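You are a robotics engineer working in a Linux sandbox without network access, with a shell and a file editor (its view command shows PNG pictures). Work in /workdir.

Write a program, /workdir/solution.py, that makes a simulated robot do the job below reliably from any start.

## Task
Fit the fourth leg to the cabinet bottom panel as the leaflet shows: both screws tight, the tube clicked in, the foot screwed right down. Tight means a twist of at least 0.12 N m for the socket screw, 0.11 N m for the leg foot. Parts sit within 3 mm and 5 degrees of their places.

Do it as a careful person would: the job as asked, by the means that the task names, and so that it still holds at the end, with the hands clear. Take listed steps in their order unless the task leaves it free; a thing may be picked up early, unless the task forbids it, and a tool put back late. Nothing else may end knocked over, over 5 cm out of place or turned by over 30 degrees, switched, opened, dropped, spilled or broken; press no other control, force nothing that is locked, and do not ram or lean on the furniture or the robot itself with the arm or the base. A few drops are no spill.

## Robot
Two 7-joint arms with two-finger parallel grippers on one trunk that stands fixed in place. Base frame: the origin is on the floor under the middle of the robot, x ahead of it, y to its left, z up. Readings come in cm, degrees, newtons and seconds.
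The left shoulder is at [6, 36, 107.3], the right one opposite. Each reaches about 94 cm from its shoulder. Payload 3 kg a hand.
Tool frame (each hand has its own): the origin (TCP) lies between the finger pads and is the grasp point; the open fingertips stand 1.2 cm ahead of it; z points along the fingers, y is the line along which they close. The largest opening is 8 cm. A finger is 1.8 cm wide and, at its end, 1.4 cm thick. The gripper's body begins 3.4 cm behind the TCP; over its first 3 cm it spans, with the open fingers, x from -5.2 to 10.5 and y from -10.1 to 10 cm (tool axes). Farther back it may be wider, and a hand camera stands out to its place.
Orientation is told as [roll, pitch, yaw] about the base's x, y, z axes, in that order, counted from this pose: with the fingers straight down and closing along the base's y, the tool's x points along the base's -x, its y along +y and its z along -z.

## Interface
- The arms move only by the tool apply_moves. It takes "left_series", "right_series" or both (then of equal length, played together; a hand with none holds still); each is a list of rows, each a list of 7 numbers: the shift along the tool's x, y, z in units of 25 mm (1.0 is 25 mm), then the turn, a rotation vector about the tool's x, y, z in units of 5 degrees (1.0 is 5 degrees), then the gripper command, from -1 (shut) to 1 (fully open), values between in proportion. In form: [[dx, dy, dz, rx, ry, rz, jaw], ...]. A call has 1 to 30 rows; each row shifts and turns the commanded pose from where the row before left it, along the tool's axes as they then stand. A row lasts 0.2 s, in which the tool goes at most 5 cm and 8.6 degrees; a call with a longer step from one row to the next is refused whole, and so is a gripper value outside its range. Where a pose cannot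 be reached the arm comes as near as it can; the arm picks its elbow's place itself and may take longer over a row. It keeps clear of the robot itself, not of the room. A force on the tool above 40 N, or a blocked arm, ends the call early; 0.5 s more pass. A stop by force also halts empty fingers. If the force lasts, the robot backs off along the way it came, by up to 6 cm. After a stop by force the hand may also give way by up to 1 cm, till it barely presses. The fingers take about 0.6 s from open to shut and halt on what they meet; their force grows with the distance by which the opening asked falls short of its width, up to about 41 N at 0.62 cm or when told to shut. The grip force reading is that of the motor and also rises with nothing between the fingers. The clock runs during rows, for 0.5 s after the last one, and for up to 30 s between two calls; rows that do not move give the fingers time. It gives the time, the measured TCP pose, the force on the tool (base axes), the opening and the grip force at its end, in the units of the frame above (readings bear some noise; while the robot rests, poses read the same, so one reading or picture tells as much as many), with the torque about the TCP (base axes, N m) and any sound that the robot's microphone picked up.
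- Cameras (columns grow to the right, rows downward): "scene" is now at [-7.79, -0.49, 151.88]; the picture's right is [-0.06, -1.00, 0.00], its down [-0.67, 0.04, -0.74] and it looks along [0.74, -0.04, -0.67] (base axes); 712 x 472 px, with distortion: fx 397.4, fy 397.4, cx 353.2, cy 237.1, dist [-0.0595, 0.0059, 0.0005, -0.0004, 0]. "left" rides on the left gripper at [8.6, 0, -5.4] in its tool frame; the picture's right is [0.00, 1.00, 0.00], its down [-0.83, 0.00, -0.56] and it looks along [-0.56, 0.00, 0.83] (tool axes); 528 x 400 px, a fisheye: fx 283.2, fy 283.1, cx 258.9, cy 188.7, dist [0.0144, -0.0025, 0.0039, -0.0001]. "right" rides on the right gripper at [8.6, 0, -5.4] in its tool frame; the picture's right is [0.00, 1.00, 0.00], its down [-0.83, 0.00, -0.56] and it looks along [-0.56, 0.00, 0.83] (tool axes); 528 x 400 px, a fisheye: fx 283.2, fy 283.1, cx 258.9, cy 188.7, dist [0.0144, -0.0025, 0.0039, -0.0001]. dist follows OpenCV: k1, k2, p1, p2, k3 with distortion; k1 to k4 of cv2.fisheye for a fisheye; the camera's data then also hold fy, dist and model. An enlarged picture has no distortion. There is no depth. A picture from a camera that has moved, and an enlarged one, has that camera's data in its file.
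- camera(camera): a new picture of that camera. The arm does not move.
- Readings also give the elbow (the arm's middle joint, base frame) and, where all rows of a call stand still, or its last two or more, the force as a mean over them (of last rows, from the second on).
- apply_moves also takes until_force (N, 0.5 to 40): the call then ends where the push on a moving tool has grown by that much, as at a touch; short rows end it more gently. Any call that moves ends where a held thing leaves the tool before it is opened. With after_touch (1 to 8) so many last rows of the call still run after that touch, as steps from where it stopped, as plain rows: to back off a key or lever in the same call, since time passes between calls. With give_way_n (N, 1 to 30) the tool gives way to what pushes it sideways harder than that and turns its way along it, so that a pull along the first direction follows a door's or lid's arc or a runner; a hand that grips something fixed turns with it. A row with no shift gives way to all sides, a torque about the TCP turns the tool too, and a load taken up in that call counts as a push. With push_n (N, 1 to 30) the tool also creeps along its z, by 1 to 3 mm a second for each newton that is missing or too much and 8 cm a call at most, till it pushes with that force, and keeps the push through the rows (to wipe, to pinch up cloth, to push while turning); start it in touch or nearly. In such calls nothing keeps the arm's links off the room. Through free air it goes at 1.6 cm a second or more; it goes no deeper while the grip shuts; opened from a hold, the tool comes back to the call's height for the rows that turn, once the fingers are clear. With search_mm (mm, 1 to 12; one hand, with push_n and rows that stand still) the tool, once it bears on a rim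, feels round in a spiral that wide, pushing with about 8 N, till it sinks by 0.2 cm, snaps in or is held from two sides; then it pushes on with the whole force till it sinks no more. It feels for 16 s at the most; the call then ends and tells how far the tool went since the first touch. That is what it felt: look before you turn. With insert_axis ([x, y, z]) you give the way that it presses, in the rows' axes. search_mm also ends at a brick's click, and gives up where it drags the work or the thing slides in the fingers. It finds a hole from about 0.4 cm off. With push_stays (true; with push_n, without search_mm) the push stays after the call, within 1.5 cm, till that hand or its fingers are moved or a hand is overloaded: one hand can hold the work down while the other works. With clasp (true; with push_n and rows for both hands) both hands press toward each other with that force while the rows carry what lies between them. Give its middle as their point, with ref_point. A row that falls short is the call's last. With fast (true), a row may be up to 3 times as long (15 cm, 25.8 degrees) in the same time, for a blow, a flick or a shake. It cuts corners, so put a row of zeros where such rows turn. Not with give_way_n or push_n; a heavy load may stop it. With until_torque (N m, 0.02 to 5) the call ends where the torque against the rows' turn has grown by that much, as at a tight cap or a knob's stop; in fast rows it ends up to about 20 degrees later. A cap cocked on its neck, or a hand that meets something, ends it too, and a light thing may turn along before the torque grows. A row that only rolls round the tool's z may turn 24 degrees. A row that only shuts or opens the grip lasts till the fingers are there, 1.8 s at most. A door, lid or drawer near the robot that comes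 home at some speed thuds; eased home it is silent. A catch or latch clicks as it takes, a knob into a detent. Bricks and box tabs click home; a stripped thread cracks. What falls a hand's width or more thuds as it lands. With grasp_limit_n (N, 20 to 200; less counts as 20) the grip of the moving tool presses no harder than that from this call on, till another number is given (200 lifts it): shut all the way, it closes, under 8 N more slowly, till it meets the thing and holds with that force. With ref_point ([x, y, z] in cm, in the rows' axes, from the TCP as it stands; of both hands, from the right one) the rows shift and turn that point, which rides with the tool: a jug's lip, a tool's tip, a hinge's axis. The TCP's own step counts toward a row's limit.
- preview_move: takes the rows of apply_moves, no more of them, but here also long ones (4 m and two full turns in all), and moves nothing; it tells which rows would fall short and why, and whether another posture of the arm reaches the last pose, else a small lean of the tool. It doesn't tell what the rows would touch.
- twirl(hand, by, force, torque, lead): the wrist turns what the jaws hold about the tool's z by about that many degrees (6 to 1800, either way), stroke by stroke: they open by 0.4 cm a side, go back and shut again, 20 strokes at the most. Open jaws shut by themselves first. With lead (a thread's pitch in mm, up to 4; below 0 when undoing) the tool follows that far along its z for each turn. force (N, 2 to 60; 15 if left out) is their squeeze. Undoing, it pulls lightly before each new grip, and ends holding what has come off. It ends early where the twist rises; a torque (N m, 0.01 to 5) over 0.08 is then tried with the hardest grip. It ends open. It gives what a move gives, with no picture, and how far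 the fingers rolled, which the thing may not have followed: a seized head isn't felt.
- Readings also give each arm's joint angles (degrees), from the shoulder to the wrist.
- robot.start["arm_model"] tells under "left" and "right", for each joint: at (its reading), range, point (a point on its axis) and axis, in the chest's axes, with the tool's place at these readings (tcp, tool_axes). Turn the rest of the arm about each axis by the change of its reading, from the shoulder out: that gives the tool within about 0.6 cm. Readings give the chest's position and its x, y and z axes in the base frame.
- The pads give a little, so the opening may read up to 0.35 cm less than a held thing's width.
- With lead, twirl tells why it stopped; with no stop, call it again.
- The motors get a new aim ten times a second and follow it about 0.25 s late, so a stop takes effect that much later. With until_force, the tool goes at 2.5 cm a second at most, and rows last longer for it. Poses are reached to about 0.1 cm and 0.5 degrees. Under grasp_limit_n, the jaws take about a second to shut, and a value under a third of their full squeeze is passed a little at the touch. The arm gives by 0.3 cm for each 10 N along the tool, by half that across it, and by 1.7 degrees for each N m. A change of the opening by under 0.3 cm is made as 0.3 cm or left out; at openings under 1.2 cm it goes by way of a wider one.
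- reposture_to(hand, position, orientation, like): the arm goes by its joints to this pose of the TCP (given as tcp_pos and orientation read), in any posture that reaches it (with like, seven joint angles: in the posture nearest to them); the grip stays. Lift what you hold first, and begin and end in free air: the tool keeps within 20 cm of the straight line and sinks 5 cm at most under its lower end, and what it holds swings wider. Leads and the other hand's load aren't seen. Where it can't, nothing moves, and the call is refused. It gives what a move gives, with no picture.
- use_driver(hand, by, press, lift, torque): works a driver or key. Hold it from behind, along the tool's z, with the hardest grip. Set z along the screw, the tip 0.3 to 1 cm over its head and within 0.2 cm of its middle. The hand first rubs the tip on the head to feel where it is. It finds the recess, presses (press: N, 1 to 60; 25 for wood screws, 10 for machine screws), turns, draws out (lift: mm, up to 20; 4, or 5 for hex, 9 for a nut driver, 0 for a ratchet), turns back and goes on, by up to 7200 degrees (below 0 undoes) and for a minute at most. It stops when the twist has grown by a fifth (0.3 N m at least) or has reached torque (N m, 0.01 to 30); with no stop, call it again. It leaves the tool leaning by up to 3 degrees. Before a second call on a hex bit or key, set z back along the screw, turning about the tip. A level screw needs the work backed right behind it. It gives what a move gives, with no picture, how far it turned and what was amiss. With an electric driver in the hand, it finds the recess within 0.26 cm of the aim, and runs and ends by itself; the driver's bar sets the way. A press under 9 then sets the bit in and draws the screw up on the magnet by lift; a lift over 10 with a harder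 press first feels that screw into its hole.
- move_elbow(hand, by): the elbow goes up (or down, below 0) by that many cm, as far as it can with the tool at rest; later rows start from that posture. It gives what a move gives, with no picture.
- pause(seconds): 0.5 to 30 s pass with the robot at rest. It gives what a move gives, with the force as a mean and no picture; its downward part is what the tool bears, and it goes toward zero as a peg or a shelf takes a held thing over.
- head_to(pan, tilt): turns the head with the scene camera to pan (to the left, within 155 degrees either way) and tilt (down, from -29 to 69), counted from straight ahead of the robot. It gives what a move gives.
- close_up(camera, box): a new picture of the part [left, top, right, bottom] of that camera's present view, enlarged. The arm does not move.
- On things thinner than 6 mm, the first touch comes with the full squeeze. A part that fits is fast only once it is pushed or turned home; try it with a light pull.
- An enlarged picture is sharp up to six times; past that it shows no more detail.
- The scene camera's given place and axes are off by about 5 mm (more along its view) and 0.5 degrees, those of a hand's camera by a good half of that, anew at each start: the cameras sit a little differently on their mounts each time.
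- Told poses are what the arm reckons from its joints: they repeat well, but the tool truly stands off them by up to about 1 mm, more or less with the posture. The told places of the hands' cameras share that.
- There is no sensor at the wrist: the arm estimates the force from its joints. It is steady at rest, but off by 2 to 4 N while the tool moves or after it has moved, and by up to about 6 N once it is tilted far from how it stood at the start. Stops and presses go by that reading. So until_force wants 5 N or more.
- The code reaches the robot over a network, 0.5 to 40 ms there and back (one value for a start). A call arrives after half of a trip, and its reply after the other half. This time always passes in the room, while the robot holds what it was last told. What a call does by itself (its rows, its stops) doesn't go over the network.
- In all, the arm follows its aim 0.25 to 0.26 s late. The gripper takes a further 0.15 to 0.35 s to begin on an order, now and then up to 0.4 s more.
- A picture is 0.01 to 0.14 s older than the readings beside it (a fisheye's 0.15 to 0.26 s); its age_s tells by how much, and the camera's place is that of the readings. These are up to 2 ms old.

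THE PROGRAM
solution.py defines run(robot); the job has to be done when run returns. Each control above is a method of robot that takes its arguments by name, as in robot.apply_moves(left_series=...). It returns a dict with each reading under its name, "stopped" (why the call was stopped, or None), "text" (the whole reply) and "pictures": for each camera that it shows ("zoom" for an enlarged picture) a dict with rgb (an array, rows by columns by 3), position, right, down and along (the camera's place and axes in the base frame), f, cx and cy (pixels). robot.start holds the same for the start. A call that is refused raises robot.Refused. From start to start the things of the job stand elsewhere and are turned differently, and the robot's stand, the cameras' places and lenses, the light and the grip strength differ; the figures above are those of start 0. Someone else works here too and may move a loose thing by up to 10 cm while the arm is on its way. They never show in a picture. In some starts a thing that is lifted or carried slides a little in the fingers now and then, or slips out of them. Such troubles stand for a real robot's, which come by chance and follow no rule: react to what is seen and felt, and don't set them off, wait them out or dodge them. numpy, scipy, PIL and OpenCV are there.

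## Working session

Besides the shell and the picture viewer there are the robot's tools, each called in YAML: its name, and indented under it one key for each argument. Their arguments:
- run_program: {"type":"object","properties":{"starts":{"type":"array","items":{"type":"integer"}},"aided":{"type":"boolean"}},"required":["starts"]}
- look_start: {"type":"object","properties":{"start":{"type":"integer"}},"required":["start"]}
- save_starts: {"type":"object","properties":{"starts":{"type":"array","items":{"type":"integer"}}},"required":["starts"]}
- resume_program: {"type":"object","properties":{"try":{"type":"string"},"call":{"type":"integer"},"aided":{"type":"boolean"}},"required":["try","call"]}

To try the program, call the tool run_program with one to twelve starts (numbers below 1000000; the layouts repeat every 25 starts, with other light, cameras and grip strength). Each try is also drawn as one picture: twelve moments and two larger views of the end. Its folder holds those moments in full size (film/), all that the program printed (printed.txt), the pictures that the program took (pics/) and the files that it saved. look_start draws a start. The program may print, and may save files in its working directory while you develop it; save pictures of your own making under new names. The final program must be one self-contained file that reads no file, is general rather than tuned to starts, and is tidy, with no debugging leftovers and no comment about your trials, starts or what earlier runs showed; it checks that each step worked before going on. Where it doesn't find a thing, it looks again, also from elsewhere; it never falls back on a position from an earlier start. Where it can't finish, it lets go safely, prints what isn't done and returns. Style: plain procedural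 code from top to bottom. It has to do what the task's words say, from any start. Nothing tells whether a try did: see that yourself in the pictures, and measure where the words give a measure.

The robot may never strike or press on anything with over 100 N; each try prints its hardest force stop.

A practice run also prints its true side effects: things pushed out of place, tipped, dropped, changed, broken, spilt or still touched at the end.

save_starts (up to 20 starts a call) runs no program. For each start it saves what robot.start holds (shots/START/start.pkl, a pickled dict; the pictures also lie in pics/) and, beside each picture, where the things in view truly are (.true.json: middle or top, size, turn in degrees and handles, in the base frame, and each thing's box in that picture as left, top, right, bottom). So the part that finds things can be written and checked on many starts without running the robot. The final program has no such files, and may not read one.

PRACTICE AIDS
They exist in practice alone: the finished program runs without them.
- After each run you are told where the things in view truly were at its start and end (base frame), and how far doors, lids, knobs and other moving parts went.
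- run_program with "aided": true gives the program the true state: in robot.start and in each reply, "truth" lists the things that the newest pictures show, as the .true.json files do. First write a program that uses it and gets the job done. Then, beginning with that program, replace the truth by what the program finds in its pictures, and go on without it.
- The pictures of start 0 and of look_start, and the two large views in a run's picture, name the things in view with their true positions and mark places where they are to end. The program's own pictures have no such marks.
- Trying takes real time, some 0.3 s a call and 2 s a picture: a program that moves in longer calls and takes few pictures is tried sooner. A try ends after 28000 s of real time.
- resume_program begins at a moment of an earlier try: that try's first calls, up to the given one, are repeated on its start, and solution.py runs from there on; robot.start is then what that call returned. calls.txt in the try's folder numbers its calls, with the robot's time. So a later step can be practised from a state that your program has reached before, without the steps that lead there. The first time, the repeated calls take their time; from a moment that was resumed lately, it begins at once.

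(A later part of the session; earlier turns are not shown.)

```bash
cd /workdir && cat src/f_job.py
```

```text
# ---------------------------------------------------------------- the job

SCREW_SET = -0.1                              # height of a screw's tip over the panel when it stands in its hole
SCREWS = list(zip(('first screw', 'second screw'), SCREW_HOLES))
PITCH, FOOT_TURN = 0.3, 1440                  # the foot's thread, and the turn from its start to its end
FOOT_TURNS = []                               # the turns that the foot has been given
HAND_OVER = {}                                # the tools' poses when the driver changed hands


def find_things():
    survey()
    for name in loose(THINGS):
        ensure_known(name)
    align_head_camera()


def seat_strain(panel):
    """How far the left arm is from its limit when it works upright at the seat."""
    points = apply(panel @ SEAT, [(x, 0, z) for x in (-3.3, 3.3) for z in (2, 24)])
    return max(stretch('left', pointing(point)) for point in points) - REACH


def sweep(goal):
    """The panel's poses on a straight way to the goal."""
    way = goal[:3, 3] - PLACES['panel'][:3, 3]
    return [shift(*way * share) @ PLACES['panel'] for share in (0.25, 0.5, 0.75, 1)]


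def drag_panel(goal):
    """Slide the panel to the goal by a leg, best by one that runs ahead of its middle or behind it."""
    way = unit(apply(inv(PLACES['panel']), goal[:3, 3]))
    options = [(cost + abs(x * way[1] - y * way[0]) / 2, hand, grasp) for x, y in FITTED
               for cost, hand, grasp in grasps(['left'], (x, y, PANEL_TOP + LEG_HEIGHT - 0.6), LEANS[:5])]
    if not drag('panel', options, goal, find=lambda hand, name: None):
        raise Trouble('the left hand cannot take the panel')


def bring_panel():
    """If the seat is out of the left arm's reach, draw the panel nearer. The screwdriver may have to make room."""
    ensure_known('panel')
    if seat_strain(PLACES['panel']) < -1.2:
        return

    def in_the_way(goal, name, pose):
        return min(gaps(apply(pose, thing_skin(name)), SHAPES['panel'], panel).min() for panel in sweep(goal)) < 1.2

    def penalty(goal):
        if seat_strain(goal) > -2.7 or not on_table(outline(SHAPES['panel'], goal), -4).all():
            return np.inf
        crowding = max(12 - outline(SHAPES['panel'], goal)[:, 1].min(), 0) * (distance(goal, PLACES['panel']) > 4)
        return crowding + sum((6 if name == 'screwdriver' else np.inf) for name, pose in PLACES.items()
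                              if name != 'panel' and in_the_way(goal, name, pose))

    options = [(norm(way), shift(*way) @ PLACES['panel']) for way in grid((-24, 3), (-12, 13), 1.0)]
    _, goal = next(best_first(options, penalty), (0, None))
    if goal is None:
        raise Trouble('there is no room to bring the panel within reach')
    here = PLACES.get('screwdriver')
    if here is not None and in_the_way(goal, 'screwdriver', here):
        def extra_cost(spot):
            needed = -16 < middle(SHAPES['screwdriver'], spot)[1] < goal[1, 3]
            if spot[0, 3] > 74 or in_the_way(goal, 'screwdriver', spot):
                return np.inf
            return distance(spot, here) / 20 + 10 * needed

        carry('screwdriver', lambda: free_spots('screwdriver', (0, -45, 45, -90, 90), extra_cost))
    drag_panel(goal)
    sight_seat()


def join_panel(name, part_count):
    """From now on the thing is a part of the panel."""
    DONE.append(name)
    PLACES.pop(name, None)
    SHAPES['panel'] = SHAPES['panel'][:2 + 4 * len(FITTED)] + leg(*SEAT[:3, 3])[:part_count]


def seat_socket():
    def goals():
        return [(0, seat()), (0, seat() @ turn(Z, 180))]

    ensure_known('panel')
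    if not holds('left', 'socket'):
        fetch('socket', from_above('socket', (0, 12, -12, 24, -24)), goals())
    sight_seat()
    measure_load()
    _, pose = go_over('left', goals(), PEG + 1.5)
    settle('left', shift(z=PEG + 0.25) @ pose)
    move('left', shift(z=-0.8) @ pose, step=0.2, until_force=14)
    if tool('left')[2, 3] > pose[2, 3] + PEG / 2:
        feel_for_hole('left', 14, 4)
    if tool('left')[2, 3] > pose[2, 3] + 0.3:
        move('left', shift(z=3) @ tool('left'))
        raise Trouble('the pegs of the socket did not go in')
    release('left')
    join_panel('socket', 2)


def take_screw(stand):
    options = [(cost + 12 * grasp[0, 1] ** 2, hand, grasp) for cost, hand, grasp in from_above('screw')]
    for _ in range(2):
        if not any(holds(hand, 'screw block') for hand in SIDE):
            ensure_known('screw block')
            PLACES['screw'] = PLACES['screw block'] @ shift(*stand)
            try:
                if take('screw', options, find=sight_screw):
                    return
            finally:
                PLACES.pop('screw', None)
        carry('screw block', lambda: spots_for_left('screw block', np.add(SCREW_STANDS, GRIP_HEIGHT['screw'] * Z)))
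    raise Trouble('the left hand cannot take a screw')


def set_screws():
    """Stand both screws in their holes with the fingers."""
    for (screw, hole), stand in zip(SCREWS, SCREW_STANDS):
        if screw not in DONE:
            ensure_known('panel')
            if not holds('left', 'screw'):
                take_screw(stand)
            sight_seat()
            measure_load()
            lower_into(any_turn(seat() @ shift(*hole) @ shift(z=SCREW_SET)), PLATE - SCREW_SET + 0.3, 5, 0.28)
            release('left')
            DONE.append(screw)


def put_back(name):
    if name in HOMES:
        if not any(holds(hand, name) for hand in SIDE):
            ensure_known(name)
        carry(name, lambda: spots_near(name, HOMES[name]))
        del HOMES[name]


def put_panel_back():
    """The panel may swing about the leg by which it is slid, so it is looked at afterwards."""
    if 'panel' in HOMES:
        ensure_known('panel')
        home = min((HOMES['panel'], HOMES['panel'] @ turn(Z, 180)), key=lambda home: turn_between(home, PLACES['panel']))
        drag_panel(home)
        survey()
        ensure_known('panel')
        if distance(PLACES['panel'], home) > 1.5 or abs(wrap(turn_between(PLACES['panel'], home), 180)) > 5:
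            raise Trouble('the panel is not back in its place')
        del HOMES['panel']


def fetch_driver():
    """The right hand draws the driver from its block, from the side, and the left one takes it from behind."""
    if not holds('right', 'driver'):
        ensure_known('driver')
        ensure_known('tool block')
        sight_tool_block()
        options = [(abs(yaw) / 5, 'right', turn(Z, yaw) @ pointing((-1, 0, 14.6), 0, 62)) for yaw in range(-10, 21, 5)]
        if not take('driver', options, find=check_driver, rise=9):
            raise Trouble('the right hand cannot take the driver')
        HAND_OVER['drawn'] = tool('right')
    giving = pointing((69, 10, 103), 35, 62)
    taking = pointing(apply(giving @ HELD['right'][1], [0, 0, 19.8]), 35 - 180)
    hand_over('right', giving, taking, 8)
    measure_load()
    HAND_OVER.update(right=giving, driver=taking @ HELD['left'][1])


def drive_screws():
    if not holds('left', 'driver'):
        fetch_driver()
    for screw, hole in SCREWS:
        if f'{screw} tight' not in DONE:
            ensure_known('panel')
            sight_seat()
            measure_load()
            head = seat() @ shift(*hole) @ shift(z=SCREW_SET + SCREW_LENGTH)
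            _, pose = go_over('left', any_turn(shift(z=0.55) @ head), 2)
            settle('left', pose)
            reply = command('use_driver', hand='left', by=3600, press=15, lift=4)
            tip = (tool('left') @ HELD['left'][1])[2, 3]
            move('left', shift(z=4) @ tool('left'), step=1)
            if 'twist' not in (reply['stopped'] or '') or tip > head[2, 3] - 0.7:
                raise Trouble(f'the {screw} was not driven home: {reply["stopped"]}')
            DONE.append(f'{screw} tight')


def return_driver():
    """Hand the driver back as it was handed over, and lower it into its hole."""
    if 'driver' not in HOMES:
        return
    if holds('left', 'driver'):
        measure_load()
        hand_over('left', HAND_OVER['driver'] @ inv(HELD['left'][1]), HAND_OVER['right'], 8)
    if not holds('right', 'driver'):
        raise Trouble('no hand holds the driver')
    drawn = HAND_OVER['drawn']
    go('right', drawn)
    settle('right', shift(z=-2) @ drawn)
    if move('right', shift(z=-4) @ drawn, step=0.3, until_force=7):
        feel_for_hole('right', 9, 10)
    move('right', shift(z=drawn[2, 3] - 9.3 - tool('right')[2, 3]) @ tool('right'), step=0.5, until_force=12)
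    if tool('right')[2, 3] > drawn[2, 3] - 7.5:
        move('right', drawn, step=1)
        raise Trouble('the driver does not go into its block')
    release('right')
    PLACES['driver'] = HOMES.pop('driver')
    park('right')


def stand_tube_down():
    """The left hand has the tube by the wrong end. It stands it where the right hand can take it from the side."""
    def extra_cost(goal):
        near = room(around(goal[:3, 3] + [-3, -4, 0], [6, 6, 2]))
        return norm(goal[:2, 3] - (64, -4)) / 10 + 3 * (3 - near) if abs(goal[1, 3]) < 24 else np.inf

    set_down('left', free_spots('tube', range(0, 360, 45), extra_cost, STANCES['tube'][1] @ turn(Y, 180)))


def fetch_tube():
    """Get the tube into the left hand, by its countersunk end."""
    if not holds('right', 'tube'):
        if holds('left', 'tube'):
            stand_tube_down()
        else:
            ensure_known('tube')
            face_tube()
        if PLACES['tube'][2, 2] > 0.5:
            return fetch('tube', from_above('tube'))
        # The left hand will come to the free end, so the camera may be on that side only where it leans well away.
        options = [option for option in side_grasps(['right'], -2.3, (110, 100, 120, 90, 80, 70))
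                   if option[2][2, 0] < 0 or option[2][2, 2] > 0.1]
        if not (take('tube', options) or clear_away('tube') and take('tube', options)):
            raise Trouble('the right hand cannot take the tube')
    in_hand = HELD['right'][1]
    lean = angle_between(in_hand[:3, 2], -Z) / 2
    taking = pointing((62, 6, 94.5), -90, lean)
    givings = [taking @ inv(pointing((0, 0, GRIP_HEIGHT['tube']), yaw)) @ inv(in_hand) for yaw in np.arange(0, 360, 7.5)]
    hand_over('right', min(givings, key=lambda giving: giving[2, 2]), taking, 7)


def press_home():
    """Press what the left hand grips straight down with 30 N. Gives True if it is heard to snap in."""
    rows = rows_along('left', [shift(z=-0.1 * row) @ tool('left') for row in range(1, 21)])
    return 'snap' in follow('left', rows, until_force=max(30 - READINGS['left_force'][2], 10)).get('heard', '')


def click_tube():
    ensure_known('panel')
    if not holds('left', 'tube') or HELD['left'][1][2, 2] > 0:
        fetch_tube()
    sight_seat()
    measure_load()
    lower_into(any_turn(seat() @ shift(z=PLATE + TUBE_LENGTH / 2 + 0.4)), BOSS - PLATE, 10, 0.6, feel=True)
    if not press_home():
        move('left', shift(z=5) @ tool('left'), step=0.5)
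        HELD['left'] = 'tube', HELD['left'][1] @ turn(Y, 180)
        raise Trouble('the tube did not click in')
    release('left')
    join_panel('tube', 3)


def set_foot():
    """Stand the foot on the start of its thread."""
    ensure_known('panel')
    if not holds('left', 'foot'):
        fetch('foot', from_above('foot'))
    sight_seat()
    measure_load()
    lower_into(any_turn(seat() @ shift(z=LEG_HEIGHT - FOOT_HEIGHT + FOOT_TURN * PITCH / 360)), 0.9, 6, 0.25)
    del HELD['left']
    set_opening('left', 6.2)
    join_panel('foot', 4)


def screw_foot():
    """Twirl the foot down to its stop, with a light grip that slips before it could twist the tube out."""
    ensure_known('panel')
    height = LEG_HEIGHT - FOOT_HEIGHT + GRIP_HEIGHT['foot'] + max(FOOT_TURN - sum(FOOT_TURNS), 0) * PITCH / 360
    if norm(tool('left')[:3, 3] - apply(seat(), height * Z)) > 1:
        OPENING['left'] = GRIPS['foot'][0]
        sight_seat()
        go_to_any('left', view_poses(apply(seat(), height * Z), (0, 0, 6), leans=(0,)))
    settle('left', pointing(apply(seat(), height * Z), present_posture('left')[3]))
    for _ in range(6):
        reply = command('twirl', hand='left', by=800, force=4, lead=10 * PITCH)
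        FOOT_TURNS.append(reply['fingers rolled'])
        clicked = 'pop' not in reply.get('heard', '')
        if not clicked:
            set_opening('left', 0, grasp_limit_n=200)
            clicked = press_home()
        down = reply['stopped'] and 'nothing' not in reply['stopped'] and sum(FOOT_TURNS) > FOOT_TURN - 30
        if down or not clicked:
            break
    set_opening('left', GRIPS['foot'][0])
    move('left', shift(z=6) @ tool('left'))
    if not (down and clicked):
        raise Trouble('the foot is not screwed right down on a fast tube')


def recover():
    """After trouble: see what the hands still hold, get them clear, and check where everything is."""
    for hand in SIDE:
        if hand in HELD and abs(width(hand) - GRIPS[HELD[hand][0]][1]) > 0.6:
            del HELD[hand]
        if tool(hand)[2, 3] < TABLE + 20:
            move(hand, shift(z=5) @ tool(hand), step=1)
    survey()


def attempt(step):
    """Do a step; after trouble, try it again from what is then seen. Gives True if it is done."""
    for number in range(5):
        try:
            if number:
                recover()
            step()
            return True
        except Trouble as trouble:
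            print('Trouble:', trouble)
    return False


def empty_hands():
    """Put down what the hands hold, wherever there is room."""
    for hand, (name, in_hand) in list(HELD.items()):
        here = tool(hand) @ in_hand
        stances = {'driver': shift(z=1) @ turn(Y, 60), 'tube': STANCES['tube'][1] @ turn(Y, 180 * (here[2, 2] < 0))}
        set_down(hand, free_spots(name, range(0, 360, 45), lambda goal: distance(goal, here) / 20,
                                  stances.get(name, STANCES.get(name, [LEVEL])[0])))


# Each step: what it is called, what does it, and whether the later work depends on it.
STEPS = [
    ('find the things', find_things, True),
    ('bring the panel within reach', bring_panel, True),
    ('measure the seat', calibrate_hand_camera, True),
    ('seat the socket', seat_socket, True),
    ('stand the screws in their holes', set_screws, True),
    ('put the screw block back', lambda: put_back('screw block'), False),
    ('drive the screws', drive_screws, True),
    ('put the driver back', return_driver, False),
    ('click the tube in', click_tube, True),
    ('stand the foot on its thread', set_foot, True),
    ('screw the foot down', screw_foot, True),
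    ('put the parts block back', lambda: put_back('parts block'), False),
    ('put the panel back', put_panel_back, False),
    ('put the screwdriver back', lambda: put_back('screwdriver'), False),
]


def start(robot):
    READINGS.update(robot.start, robot=robot)
    for hand in SIDE:
        LENSES[hand] = robot.start['pictures'][hand]
        MOUNTS[hand] = inv(tool(hand)) @ camera_pose(LENSES[hand])
    command('head_to', pan=0, tilt=42)
    LENSES['scene'] = command('camera', camera='scene')['pictures']['scene']


def run(robot):
    start(robot)
    undone, stuck = [], False
    for name, step, needed in STEPS:
        if (stuck and needed) or not attempt(step):
            undone.append(name)
            stuck = stuck or needed
            if step is not drive_screws:
                attempt(empty_hands)
    for hand in SIDE:
        attempt(lambda: park(hand))
    print('Not done: ' + '; '.join(undone) if undone else 'The leg is fitted.')
```

```bash
cd /workdir && cat dev/z_debug.py; ls runs | tail -30; ls runs/028_start100 | head -40; cat dev/lg.sh; cat dev/tr.py
```

```text
# ======== development harness
import pickle, traceback, base64, time
np.set_printoptions(precision=2, suppress=True, linewidth=220)
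_N = {'calls': 0, 'truth': [], 'replies': []}
_KEYS = 'PLACES HELD HOMES DONE EDGES FAULTS MOUNTS LENSES OPENING HAND_OVER FOOT_TURNS'.split()
_NAMES = {'panel': 'cabinet bottom panel', 'driver': 'electric cross screwdriver', 'tool block': 'tool block', 'parts block': 'leg parts block',
          'screw block': 'screw block', 'screwdriver': 'cross screwdriver', 'socket': 'leg socket', 'foot': 'leg foot', 'tube': 'leg tube', 'screw': 'socket screw'}
def _log(*a):
    with open('log.txt', 'a') as f: f.write(' '.join(map(str, a)) + '\n')
def _state():
    s = {k: globals()[k] for k in _KEYS}
    s['LENSES'] = {c: {k: (v.shape if k == 'rgb' else v) for k, v in l.items()} for c, l in LENSES.items()}
    s['panel'] = len(SHAPES['panel']); s['READINGS'] = {k: v for k, v in READINGS.items() if k.startswith(('left_', 'right_', 'time'))}
    return pickle.dumps(s)
def _restore(b):
    s = pickle.loads(b)
    for k in _KEYS:
        o = globals()[k]; o.clear(); o.extend(s.get(k, [])) if isinstance(o, list) else o.update(s[k])
    for l in LENSES.values(): l['rgb'] = np.zeros(l['rgb'], np.uint8)
    SHAPES['panel'] = (SHAPES['panel'][:14] + leg(*SEAT[:3, 3]))[:s['panel']]; READINGS.update(s['READINGS'])
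def _err(name, pose):
    ts = [t for t in _N['truth'] if t['name'] == _NAMES.get(name)]
    if not ts: return ''
    c = apply(pose, [0, 0, .85]) if name == 'socket' else middle(SHAPES[name], pose)
    t = min(ts, key=lambda t: norm(c - t['centre']))
    return f"{name} err {c - t['centre']} tilt {angle_between(pose[:3, 2], Z):.1f}/{t.get('tilt')} yaw {wrap(heading(pose[:3, 0]) - t.get('yaw', 0), 180):.1f}"
_command = command
def command(name, **k):
    r = _command(name, **k); _N['calls'] += 1
    if 'truth' in r and r.get('pictures'): _N['truth'] = r['truth']
    _N['replies'].append((_N['calls'], name, k, {a: ({c: {x: y for x, y in p.items() if x != 'rgb'} for c, p in b.items()} if a == 'pictures' else b) for a, b in r.items() if a != 'text'}, _state() if name == 'close_up' else None))
    fr = '>'.join(f.name for f in traceback.extract_stack()[:-1] if f.name in globals() and f.name not in ('run', 'attempt', 'follow', '_run') and f.name[0] != '_')
    h = k.get('hand') or ('left' if 'left_series' in k else 'right' if 'right_series' in k else None)
    if name != 'pause' and (name != 'preview_move' or len(r) > 4 and any('short' in x for x in r)):
        s = f"{_N['calls']} t{READINGS['time_s']:.0f} {fr} {name if name != 'apply_moves' else ''}"
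        if h and name != 'preview_move': s += f" {h[0].upper()} {np.array(READINGS[h + '_tcp_pos'])} {np.round(READINGS[h + '_orientation']).astype(int)} F{np.round(READINGS[h + '_force']).astype(int)} w{width(h)} j{np.round(READINGS[h + '_joint angles'])[[2, 4, 5, 6]].astype(int)}"
        s += ''.join(f" |{x}: {str(r[x])[:110]}" for x in r if (x in ('heard', 'turned', 'fingers rolled') or 'reach' in x or 'short' in x or 'went' in x or x == 'stopped') and r[x])
        _log(s)
    return r
def _watch(fn, after):
    f = globals()[fn]
    def _w(*a, **k):
        r = f(*a, **k); after(r, *a, **k); return r
    globals()[fn] = _w
_watch('notice', lambda r, *a: [_log('  # seen', _err(n, PLACES[n])) for n in r[0]])
_watch('sight_screw', lambda r, *a: _log('  # screw', _err('screw', PLACES['screw'])))
_watch('find_tip', lambda r, *a: _log('  # tip contrast %.3f' % r[1], [r[0] - t['pivot'] for t in _N['truth'] if t['name'].endswith('screwdriver shaft')]))
_watch('fit_tube_end', lambda r, *a: _log('  # tube end %.3f' % r))
_watch('fit_outline', lambda r, *a: _log('  # outline share %.2f' % r[1]))
_watch('sight_holes', lambda r: _log('  # seat', seat()[:3, 3], '%.2f' % heading(seat()[:3, 0])))
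_watch('sight_seat', lambda r, *a: _log('  # seat', seat()[:3, 3], '%.2f' % heading(seat()[:3, 0]), _err('socket', seat()) if 'socket' in DONE else ''))
_watch('measure_load', lambda r: _log('  # load', HELD['left'][1][:3, 3], HELD['left'][1][:3, 2], _err(HELD['left'][0], tool('left') @ HELD['left'][1])))
_watch('calibrate_hand_camera', lambda r: _log('  # fault', FAULTS['left'][:3, 3], turn_vector(FAULTS['left']), seat()[:3, 3]))
STEPS[2] = STEPS[2][0], calibrate_hand_camera, True
_print = print
def print(*a): _print(f"[{_N['calls']}]", *a); _log('  #!', *a)
_attempt = attempt
def attempt(step):
    names = [n for n, s, _ in STEPS if s is step]
    if names:
        _log('#STEP', names[0], 'call', _N['calls']); open(f"state_{_N['calls']}_{_ALL.index(names[0])}.pkl", 'wb').write(_state())
    return _attempt(step)
_ALL = [n for n, *_ in STEPS]
_run = run
def run(robot):
    global start
    if _RESUME:
        _N['calls'] = _RESUME[0]
        def start(robot): _restore(base64.b64decode(_RESUME[2])); READINGS['robot'] = robot
    STEPS[:] = STEPS[_RESUME[1] if _RESUME else 0:_LAST]
    try: _run(robot)
    except Exception: print(traceback.format_exc()[-900:])
    pickle.dump(_N['replies'], open('replies.pkl', 'wb'))
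024_start107
024_start108
025_start100
025_start101
025_start103
025_start106
025_start107
025_start109
026_start101
027_start101
028_start100
028_start101
028_start103
028_start107
028_start109
028_start111
029_start101
030_start101
031_start109
031_start111
031_start112
031_start113
031_start114
031_start115
031_start116
031_start117
031_start118
031_start119
031_start120
031_start121
calls.txt
film
film.png
log.txt
pics
printed.txt
replies.pkl
solution.py
state_11_1.pkl
state_134_5.pkl
state_151_6.pkl
state_211_7.pkl
state_242_8.pkl
state_25_2.pkl
state_292_9.pkl
state_2_0.pkl
state_353_10.pkl
state_376_11.pkl
state_393_12.pkl
state_405_13.pkl
state_41_3.pkl
state_66_4.pkl
#!/bin/bash
# lg.sh run [from call] [to call] : compact log
awk -v a=${2:-0} -v b=${3:-99999} '{ if ($1 ~ /^[0-9]+$/) n=$1; if (n>=a && n<=b) print }' $1/log.txt | grep -v "settle>move" | sed -e 's/the commanded pose.*//; s/stopped in row/row/; s/ (\(left\|right\) hand)//; s/the force on the tool changed by as much as was asked/TOUCH/; s/  */ /g; s/\([0-9]\) t\([0-9]*\) [a-z_>]*>\([a-z_]*>[a-z_]*>[a-z_]*\)/\1 t\2 \3/' | cut -c1-${W:-170}
"""tr.py run name from to: truth of a thing over the calls"""
import sys,pickle,glob
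run=glob.glob('/workdir/runs/'+sys.argv[1].replace('/','_start'))[0]; last=None
for n,name,k,r,s in pickle.load(open(run+'/replies.pkl','rb')):
    if int(sys.argv[3])<=n<=int(sys.argv[4]) and 'truth' in r:
        t=[(t['centre'],t.get('yaw'),t.get('tilt')) for t in r['truth'] if any(t['name']==x for x in sys.argv[2].split(','))]
        if t!=last and t: print(n,name,t)
        last=t
```

```bash
cd /workdir && grep -n "def screw_foot" -B45 -A40 runs/028_start100/solution.py | sed -n 1,110p; W=200 dev/lg.sh runs/028_start100 353 376
```

```text
1693-        move('left', shift(z=5) @ tool('left'), step=0.5)
1694-        HELD['left'] = 'tube', HELD['left'][1] @ turn(Y, 180)
1695-        raise Trouble('the tube did not click in')
1696-    release('left')
1697-    join_panel('tube', 3)
1698-
1699-
1700-def set_foot():
1701-    """Stand the foot on the start of its thread."""
1702-    ensure_known('panel')
1703-    if not holds('left', 'foot'):
1704-        fetch('foot', from_above('foot'))
1705-    sight_seat()
1706-    measure_load()
1707-    lower_into(any_turn(seat() @ shift(z=LEG_HEIGHT - FOOT_HEIGHT + FOOT_TURN * PITCH / 360)), 0.9, 6, 0.25)
1708-    del HELD['left']
1709-    set_opening('left', 6.2)
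1710-    join_panel('foot', 4)
1711-
1712-
1713-def come_to_foot():
1714-    """Bring the open fingers about the foot, with the tool on the leg's axis. Gives the tool's pose."""
1715-    height = LEG_HEIGHT - FOOT_HEIGHT + GRIP_HEIGHT['foot'] + max(FOOT_TURN - sum(FOOT_TURNS), 0) * PITCH / 360
1716-    if norm(tool('left')[:3, 3] - apply(seat(), height * Z)) > 1:
1717-        OPENING['left'] = GRIPS['foot'][0]
1718-        sight_seat()
1719-        go_to_any('left', view_poses(apply(seat(), height * Z), (0, 0, 6), leans=(0,)))
1720-    unwind = np.clip(-90 - READINGS['left_joint angles'][6], 0, 90)
1721-    pose = pointing(apply(seat(), height * Z), present_posture('left')[3] + unwind)
1722-    settle('left', pose)
1723-    return pose
1724-
1725-
1726-def twist_foot(pose, angle):
1727-    """Turn the foot slowly by a small angle and let go. Gives the twist that the wrist lost in letting go."""
1728-    move('left', pose @ turn(Z, -angle))
1729-    set_opening('left', 0, grasp_limit_n=20)
1730-    if abs(width('left') - GRIPS['foot'][1]) > 0.45:
1731-        raise Trouble('the left hand did not get hold of the foot')
1732-    poses = [pose @ turn(Z, -rest) for rest in np.linspace(angle, 0, int(angle / 1.5) + 2)[1:]]
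1733-    held = follow('left', rows_along('left', poses + [pose] * 2))['left_moment'][2]
1734-    FOOT_TURNS.append(angle)
1735-    return held - set_opening('left', 5.9)['left_moment'][2]
1736-
1737-
1738:def screw_foot():
1739-    """Twirl the foot most of the way. Then go on in small steps, as a knock at the end would twist the tube out."""
1740-    ensure_known('panel')
1741-    come_to_foot()
1742-    for _ in range(4):
1743-        if (rest := FOOT_TURN - 55 - sum(FOOT_TURNS)) > 10:
1744-            reply = command('twirl', hand='left', by=min(rest, 800), force=20, lead=10 * PITCH)
1745-            FOOT_TURNS.append(reply['fingers rolled'])
1746-    set_opening('left', 5.9)
1747-    pose = come_to_foot()
1748-    twists = [0.0]
1749-    while len(twists) < 40 and np.mean(twists[-2:]) < FOOT_TWIST and twists[-1] < FOOT_TWIST + 0.06:
1750-        twists.append(twist_foot(pose, np.clip((FOOT_TWIST + 0.02 - twists[-1]) * 85, 2, 15)))
1751-    set_opening('left', GRIPS['foot'][0])
1752-    move('left', shift(z=6) @ pose)
1753-    if len(twists) == 40 or sum(FOOT_TURNS) < FOOT_TURN - 120:
1754-        raise Trouble('the foot is not screwed right down')
1755-
1756-
1757-def recover():
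1758-    """After trouble: see what the hands still hold, get them clear, and look for what has gone missing."""
1759-    for hand in SIDE:
1760-        if hand in HELD and abs(width(hand) - GRIPS[HELD[hand][0]][1]) > 0.6:
1761-            del HELD[hand]
1762-        if clearance(hand, tool(hand), width(hand), HELD.get(hand)) < 0.25:
1763-            move(hand, shift(z=5) @ tool(hand), step=1)
1764-    if any(name not in PLACES for name in loose(THINGS)):
1765-        survey()
1766-
1767-
1768-def attempt(step):
1769-    """Do a step; after trouble, try it again from what is then seen. Gives True if it is done."""
1770-    for number in range(5):
1771-        try:
1772-            if number:
1773-                recover()
1774-            step()
1775-            return True
1776-        except Trouble as trouble:
1777-            print('Trouble:', trouble)
1778-    return False
353 t482 set_foot>set_opening L [75.16 10.16 87.23] [ 0 2 -90] F[-2 2 2] w6.18 j[ 11 -12 57 -64]
#STEP screw the foot down call 353
355 t536 screw_foot twirl L [75.16 10.14 86.48] [ 1 0 -170] F[-2 0 0] w6.51 j[ 28 -25 57 -138] |fingers rolled: 800.0
356 t578 screw_foot twirl L [75.11 10.16 86. ] [ 0 1 144] F[-2 0 0] w6.51 j[ 35 -32 58 -180] |fingers rolled: 585.0
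357 t579 screw_foot>set_opening L [75.1 10.16 85.99] [ 0 1 144] F[-2 0 0] w5.91 j[ 35 -32 58 -180]
359 t582 screw_foot>twist_foot>move L [75.2 10.18 86.13] [ 0 0 -111] F[-2 0 -1] w5.91 j[ 18 -16 56 -83]
360 t584 screw_foot>twist_foot>set_opening L [75.18 10.19 86.13] [ 0 0 -111] F[-5 0 0] w5.1 j[ 18 -16 56 -83]
361 t587 screw_foot>twist_foot L [75.17 10.18 86.11] [ 0 0 -126] F[-1 1 3] w5.1 j[ 20 -18 56 -96]
362 t588 screw_foot>twist_foot>set_opening L [75.16 10.14 85.98] [ 0 0 -126] F[-1 1 0] w5.91 j[ 20 -19 56 -96]
 # twist 15.0 0.040 1400.0
363 t589 screw_foot>twist_foot>move L [75.21 10.13 86.12] [ 0 0 -114] F[-3 1 1] w5.91 j[ 18 -17 55 -86]
364 t590 screw_foot>twist_foot>set_opening L [75.17 10.13 86.13] [ 0 0 -114] F[-2 2 0] w5.13 j[ 18 -17 55 -86]
365 t593 screw_foot>twist_foot L [75.18 10.15 86.12] [ 0 0 -126] F[-2 -3 3] w5.13 j[ 20 -18 56 -97]
366 t594 screw_foot>twist_foot>set_opening L [75.18 10.15 86.11] [ 0 0 -126] F[-1 0 1] w5.94 j[ 20 -18 56 -97]
 # twist 11.9 0.040 1411.9
367 t595 screw_foot>twist_foot>move L [75.14 10.11 86. ] [ 0 0 -114] F[-2 -1 1] w5.94 j[ 18 -17 56 -85]
368 t596 screw_foot>twist_foot>set_opening L [75.14 10.18 85.97] [ 0 0 -114] F[-1 0 0] w5.13 j[ 18 -17 56 -85]
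369 t599 screw_foot>twist_foot L [75.15 10.17 85.96] [ 0 0 -126] F[-2 0 1] w5.13 j[ 20 -19 56 -96]
370 t600 screw_foot>twist_foot>set_opening L [75.17 10.16 86.07] [ 0 0 -126] F[-2 0 0] w5.91 j[ 20 -19 56 -96]
 # twist 11.9 0.060 1423.8000000000002
371 t601 screw_foot>twist_foot>move L [75.18 10.28 86.05] [ 0 0 -116] F[-2 0 0] w5.91 j[ 19 -17 56 -88]
372 t603 screw_foot>twist_foot>set_opening L [75.2 10.24 85.98] [ 0 0 -116] F[-1 1 1] w5.1 j[ 19 -17 56 -87]
373 t605 screw_foot>twist_foot L [75.21 10.22 85.97] [ 0 0 -126] F[2 2 1] w5.1 j[ 20 -19 56 -96]
374 t606 screw_foot>twist_foot>set_opening L [75.08 10.11 86.08] [ 0 0 -126] F[-2 0 2] w5.91 j[ 20 -19 56 -96]
 # twist 10.2 0.330 1434.0000000000002
375 t607 screw_foot>set_opening L [75.08 10.11 86.08] [ 0 0 -126] F[-2 0 2] w7.41 j[ 20 -19 56 -96]
376 t608 screw_foot>move L [75.22 10.24 92.08] [ 0 0 -126] F[0 0 0] w7.41 j[ 22 -17 61 -97]
#STEP put the parts block back call 376
```

```bash
cd /workdir && for s in 109 111 112 113 114 115 116 117 118 119 120 121; do echo == $s; cat runs/031_start$s/printed.txt | cut -c1-200; done
```

```text
== 109
[119] Trouble: no hand can move the screw block
[388] Trouble: the foot is not screwed right down on a fast tube
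[453] The leg is fitted.
== 111
[72] Trouble: no hand can move the screw block
[76] Trouble: no hand can move the screw block
[77] Trouble: no hand can move the screw block
[78] Trouble: no hand can move the screw block
[79] Trouble: no hand can move the screw block
[96] Not done: stand the screws in their holes; drive the screws; click the tube in; stand the foot on its thread; screw the foot down
== 112
[326] Trouble: the foot is not screwed right down on a fast tube
[346] Trouble: the foot is not screwed right down on a fast tube
[366] Trouble: the foot is not screwed right down on a fast tube
[385] Trouble: the foot is not screwed right down on a fast tube
[404] Trouble: the foot is not screwed right down on a fast tube
[406] Not done: screw the foot down
== 113
[240] Trouble: the tube has been moved
[322] Trouble: the foot is not screwed right down on a fast tube
[343] Trouble: the foot is not screwed right down on a fast tube
[362] Trouble: the foot is not screwed right down on a fast tube
[381] Trouble: the foot is not screwed right down on a fast tube
[402] Trouble: the foot is not screwed right down on a fast tube
[404] Not done: screw the foot down
== 114
[258] Trouble: the right hand did not get hold of the tube
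[355] The leg is fitted.
== 115
[80] Trouble: the socket slipped out of the left hand
[103] Trouble: the socket is not to be found
[125] Trouble: the socket is not to be found
[147] Trouble: the socket is not to be found
[169] Trouble: the socket is not to be found
[200] Not done: seat the socket; stand the screws in their holes; drive the screws; click the tube in; stand the foot on its thread; screw the foot down
== 116
[23] Trouble: the screwdriver slipped out of the right hand
[87] Trouble: the socket slipped out of the left hand
[110] Trouble: the socket is not to be found
[132] Trouble: the socket is not to be found
[154] Trouble: the socket is not to be found
[161] Trouble: the socket is not where it was
[186] Trouble: the screwdriver slipped out of the right hand
[199] Trouble: no hand can move the screwdriver
[215] Trouble: the screwdriver slipped out of the right hand
[237] Not done: seat the socket; stand the screws in their holes; drive the screws; click the tube in; stand the foot on its thread; screw the foot down
== 117
[241] Trouble: the right hand did not get hold of the tube
[330] Trouble: the foot slipped out of the right hand
[390] Trouble: the foot is not screwed right down on a fast tube
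[409] Trouble: the foot is not screwed right down on a fast tube
[430] Trouble: the foot is not screwed right down on a fast tube
[449] Trouble: the foot is not screwed right down on a fast tube
[468] Trouble: the foot is not screwed right down on a fast tube
[487] Not done: screw the foot down
== 118
[202] Trouble: the first screw was not driven home: the bit has found no recess
[218] Trouble: the first screw was not driven home: it turns freely and follows no thread
[235] Trouble: the first screw was not driven home: the bit has found no recess
[252] Trouble: the first screw was not driven home: it turns freely and follows no thread
[270] Trouble: the first screw was not driven home: the bit has found no recess
[297] Not done: drive the screws; click the tube in; stand the foot on its thread; screw the foot down
== 119
[384] The leg is fitted.
== 120
[320] The leg is fitted.
== 121
[313] Trouble: the foot is not screwed right down on a fast tube
[333] Trouble: the foot is not screwed right down on a fast tube
[352] Trouble: the foot is not screwed right down on a fast tube
[372] Trouble: the foot is not screwed right down on a fast tube
[391] Trouble: the foot is not screwed right down on a fast tube
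[393] Not done: screw the foot down
```

```bash
cd /workdir && for s in 109 112 113 114 117 119 120 121; do echo == $s; grep "twirl" runs/031_start$s/log.txt | head -3 | sed -e 's/^[0-9]* t[0-9]* screw_foot twirl L//' | cut -c1-230; done; grep -h "# twist" runs/028_start*/log.txt | awk '{printf "%s:%s ", $5+0, $4; if ($3==15.0 && $5<1401) printf "\n"}'
```

```text
== 109
 [80.74 40.62 86.46] [   1    1 -108] F[1 0 1] w6.52 j[  13  -12   56 -106] |fingers rolled: 800.0
 [80.64 40.69 85.96] [  1   0 -45] F[ 0 -1  1] w5.1 j[  4  -4  55 -46] |stopped: it has come off its thread and is still held |heard: pop |fingers rolled: 657.0
 [80.73 40.69 85.92] [  0   0 -20] F[ 2  0 -1] w6.5 j[ -2   1  56 -24] |stopped: it turns too hard, or the strokes slip, at about 0.98 N m |fingers rolled: 14.0
== 112
 [72.83 12.38 86.41] [   1    0 -108] F[ 2  0 -2] w6.53 j[ 20 -17  50 -79] |fingers rolled: 800.0
 [72.9  12.4  85.91] [  0   1 131] F[0 0 1] w5.12 j[  40  -36   55 -191] |stopped: it has come off its thread and is still held |heard: pop |fingers rolled: 660.0
 [72.74 12.36 86.02] [  0   1 174] F[ 1  0 -2] w6.5 j[  38  -34   55 -148] |fingers rolled: 800.0
== 113
 [77.05 10.93 86.59] [  0   0 148] F[ 0  0 -1] w6.5 j[  28  -26   61 -181] |fingers rolled: 800.0
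 [76.92 10.89 86.04] [   0    1 -148] F[ 1  0 -1] w5.12 j[  21  -21   58 -118] |stopped: it has come off its thread and is still held |heard: pop |fingers rolled: 655.0
 [76.98 11.   86.16] [  0   1 175] F[ 0  0 -1] w6.5 j[  30  -29   60 -152] |fingers rolled: 800.0
== 114
 [75.78  5.56 86.47] [   0    1 -172] F[ 1  1 -1] w6.49 j[  22  -21   60 -138] |fingers rolled: 800.0
 [75.71  5.57 85.95] [  1   0 -45] F[-1  1 -2] w5.1 j[  4  -5  58 -19] |stopped: it has come off its thread and is still held |fingers rolled: 653.0
== 117
 [71.72  6.37 86.57] [  -1    0 -114] F[0 0 0] w6.5 j[ 21 -19  55 -80] |fingers rolled: 800.0
 [71.75  6.38 86.02] [ -1  -1 125] F[ 0  0 -1] w5.1 j[  39  -37   59 -192] |stopped: it has come off its thread and is still held |heard: pop |fingers rolled: 660.0
 [71.69  6.42 85.98] [  0   1 174] F[ 0  0 -1] w6.5 j[  36  -34   56 -144] |fingers rolled: 800.0
== 119
 [80.58 43.36 86.71] [   1    1 -174] F[0 0 0] w6.51 j[  31  -28   60 -167] |fingers rolled: 800.0
 [80.6  43.37 86.39] [-1  0 42] F[1 0 1] w6.51 j[-9  9 56 32] |stopped: it turns too hard, or the strokes slip, at about 0.75 N m |fingers rolled: 683.0
== 120
 [74.29 16.94 86.46] [ -1   0 135] F[2 0 1] w6.49 j[  34  -32   55 -192] |fingers rolled: 800.0
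 [74.3  16.95 86.  ] [  1   0 -89] F[2 0 0] w5.12 j[ 14 -14  49 -66] |stopped: it has come off its thread and is still held |fingers rolled: 644.0
== 121
 [75.21 18.07 86.73] [  0   0 -50] F[-1  1  0] w6.51 j[  5  -4  52 -33] |fingers rolled: 800.0
 [75.12 18.03 86.35] [  -1    0 -171] F[0 0 0] w5.11 j[  28  -26   55 -142] |stopped: it has come off its thread and is still held |heard: pop |fingers rolled: 660.0
 [75.06 18.04 86.16] [  0   0 174] F[-1 -2  0] w6.51 j[  34  -32   55 -155] |fingers rolled: 800.0
1400:0.040 
1411.9:0.040 1423.8:0.060 1434:0.330 1400:0.010 
1414.45:0.030 1427.2:0.090 1434.85:0.170 1436.85:0.160 1400:0.110 
1405.95:0.060 1416.15:-0.060 1431.15:0.240 1400:0.020 
1413.6:-0.030 1428.6:0.150 1431.15:0.150 1433.7:0.200 1400:0.250 
```

```bash
cd /workdir && W=200 dev/lg.sh runs/031_start115 60 104; python3 dev/tr.py 031/115 "leg socket" 55 110
```

```text
60 t75 take>sight>look close_up
 # seen screw block err [-0. 0.03 0. ] tilt 0.0/0 yaw 0.2
 # seen socket err [-0.15 -0.03 0.05] tilt 0.0/0 yaw -1.0
62 t78 fetch>take>travel L [68.81 -6.37 89.03] [ 0 0 -95] F[ 1 0 -1] w6.83 j[ 13 -11 61 -56]
64 t79 take>sight>look close_up
 # seen socket err [-0.05 -0.17 0.05] tilt 0.0/0 yaw -0.2
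66 t80 fetch>take>travel L [68.83 -6.45 88.99] [ 0 0 -94] F[ 1 -1 0] w6.83 j[ 13 -11 61 -55]
68 t83 take>grip>move L [68.76 -6.48 78.99] [ 0 0 -94] F[1 0 0] w6.83 j[ 12 -13 54 -54]
69 t85 take>grip>set_opening L [68.77 -6.48 79. ] [ 0 0 -94] F[1 0 0] w4.16 j[ 12 -13 54 -54]
70 t86 fetch>take>move L [68.73 -6.54 82.89] [ 0 0 -94] F[ 0 -1 -2] w4.16 j[ 12 -12 57 -55]
72 t90 sight_seat>go_to_any>travel L [81.3 38.65 86.8 ] [ 0 0 -90] F[0 0 0] w4.16 j[ 8 -7 58 -88]
74 t91 sight_seat>sight_holes>look close_up
 # seat [81.24 43.57 75.89] 92.12
 # seat [81.24 43.57 75.89] 92.12 
76 t93 show_load>go_to_any>travel L [72.92 33.48 79.95] [ 0 0 -90] F[ 0 -1 0] w4.16 j[ 7 -7 40 -84]
78 t94 measure_load>show_load>look close_up
 # outline share 1.00
 # load [0.04 0.04 2. ] [ 0.02 -0. -1. ] socket err [ 0.06 -0.05 -0. ] tilt 1.2/0 yaw 0.3
80 t96 seat_socket>go_over>travel L [81.23 43.43 83.12] [ 0 1 -87] F[0 0 0] w3.16 j[ 5 -7 55 -90] |stopped: row 8: the held thing left the tool; 
 #! Trouble: the socket slipped out of the left hand
81 t97 recover>move L [81.26 43.44 88.06] [ 0 1 -87] F[ 1 -1 -1] w0.0 j[ 6 -6 60 -90]
83 t100 park>go>travel L [ 39.97 54.95 103.91] [ 1 0 -88] F[ 2 -1 -1] w0.0 j[ -4 -2 55 -115]
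84 t100 recover>survey>look close_up
85 t100 ensure_known>survey>look close_up
87 t104 ensure_known>go_to_any>travel R [ 71.95 -8.11 101.99] [0 0 0] F[ 1 -2 0] w7.99 j[ 4 -3 68 24]
89 t105 fetch>ensure_known>look close_up
 # seen tool block err [ 0.11 -0.07 0. ] tilt 0.0/0 yaw -0.6
 # seen parts block err [-0.02 0.13 0. ] tilt 0.0/0 yaw -0.7
 # seen screw block err [ 0.05 -0. 0. ] tilt 0.0/0 yaw -0.3
 # seen foot err [-0.22 0.14 0.08] tilt 60.0/60 yaw -63.8
 # seen tube err [ 0.4 -0.08 0.05] tilt 0.0/0 yaw 55.3
91 t108 ensure_known>go_to_any>travel R [ 71.99 -31.92 102.03] [0 0 0] F[ 2 0 -1] w7.99 j[ 0 0 62 3]
93 t109 fetch>ensure_known>look close_up
 # seen tool block err [0.25 0.07 0. ] tilt 0.0/0 yaw 0.2
 # seen parts block err [0.12 0.13 0. ] tilt 0.0/0 yaw -0.6
 # seen screw block err [0.13 0.04 0. ] tilt 0.0/0 yaw 1.1
 # seen foot err [-0.11 0.11 0.08] tilt 60.0/60 yaw -63.3
 # seen tube err [0.38 0.31 0.05] tilt 0.0/0 yaw 77.0
95 t112 park>go>travel R [ 39.97 -55.03 104.03] [0 0 0] F[1 0 1] w7.99 j[-16 -8 56 -23]
97 t115 ensure_known>go_to_any>travel L [ 72.07 13.98 101.85] [0 0 0] F[ 1 -2 0] w0.0 j[ 24 -13 67 26]
99 t116 fetch>ensure_known>look close_up
 # seen tool block err [ 0.22 -0.19 0. ] tilt 0.0/0 yaw -0.5
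 # seen screw block err [ 0.16 -0.1 0. ] tilt 0.0/0 yaw 0.1
101 t119 ensure_known>go_to_any>travel L [ 72.09 41.99 101.92] [0 0 0] F[ 1 -1 -1] w0.0 j[17 -7 62 -1]
103 t120 fetch>ensure_known>look close_up
 #! Trouble: the socket is not to be found
55 pause [([68.9, -6.3, 77.8], -94.0, 0)]
69 apply_moves [([68.8, -6.3, 77.9], -94.0, 0)]
70 apply_moves [([68.7, -6.4, 81.8], -95.0, 0)]
72 apply_moves [([81.3, 38.8, 85.7], -90.0, 1)]
76 apply_moves [([72.9, 33.6, 78.8], -91.0, 0)]
80 apply_moves [([80.1, 42.8, 77.7], -88.0, 3)]
81 apply_moves [([80.1, 42.7, 77.6], -88.0, 0)]
```

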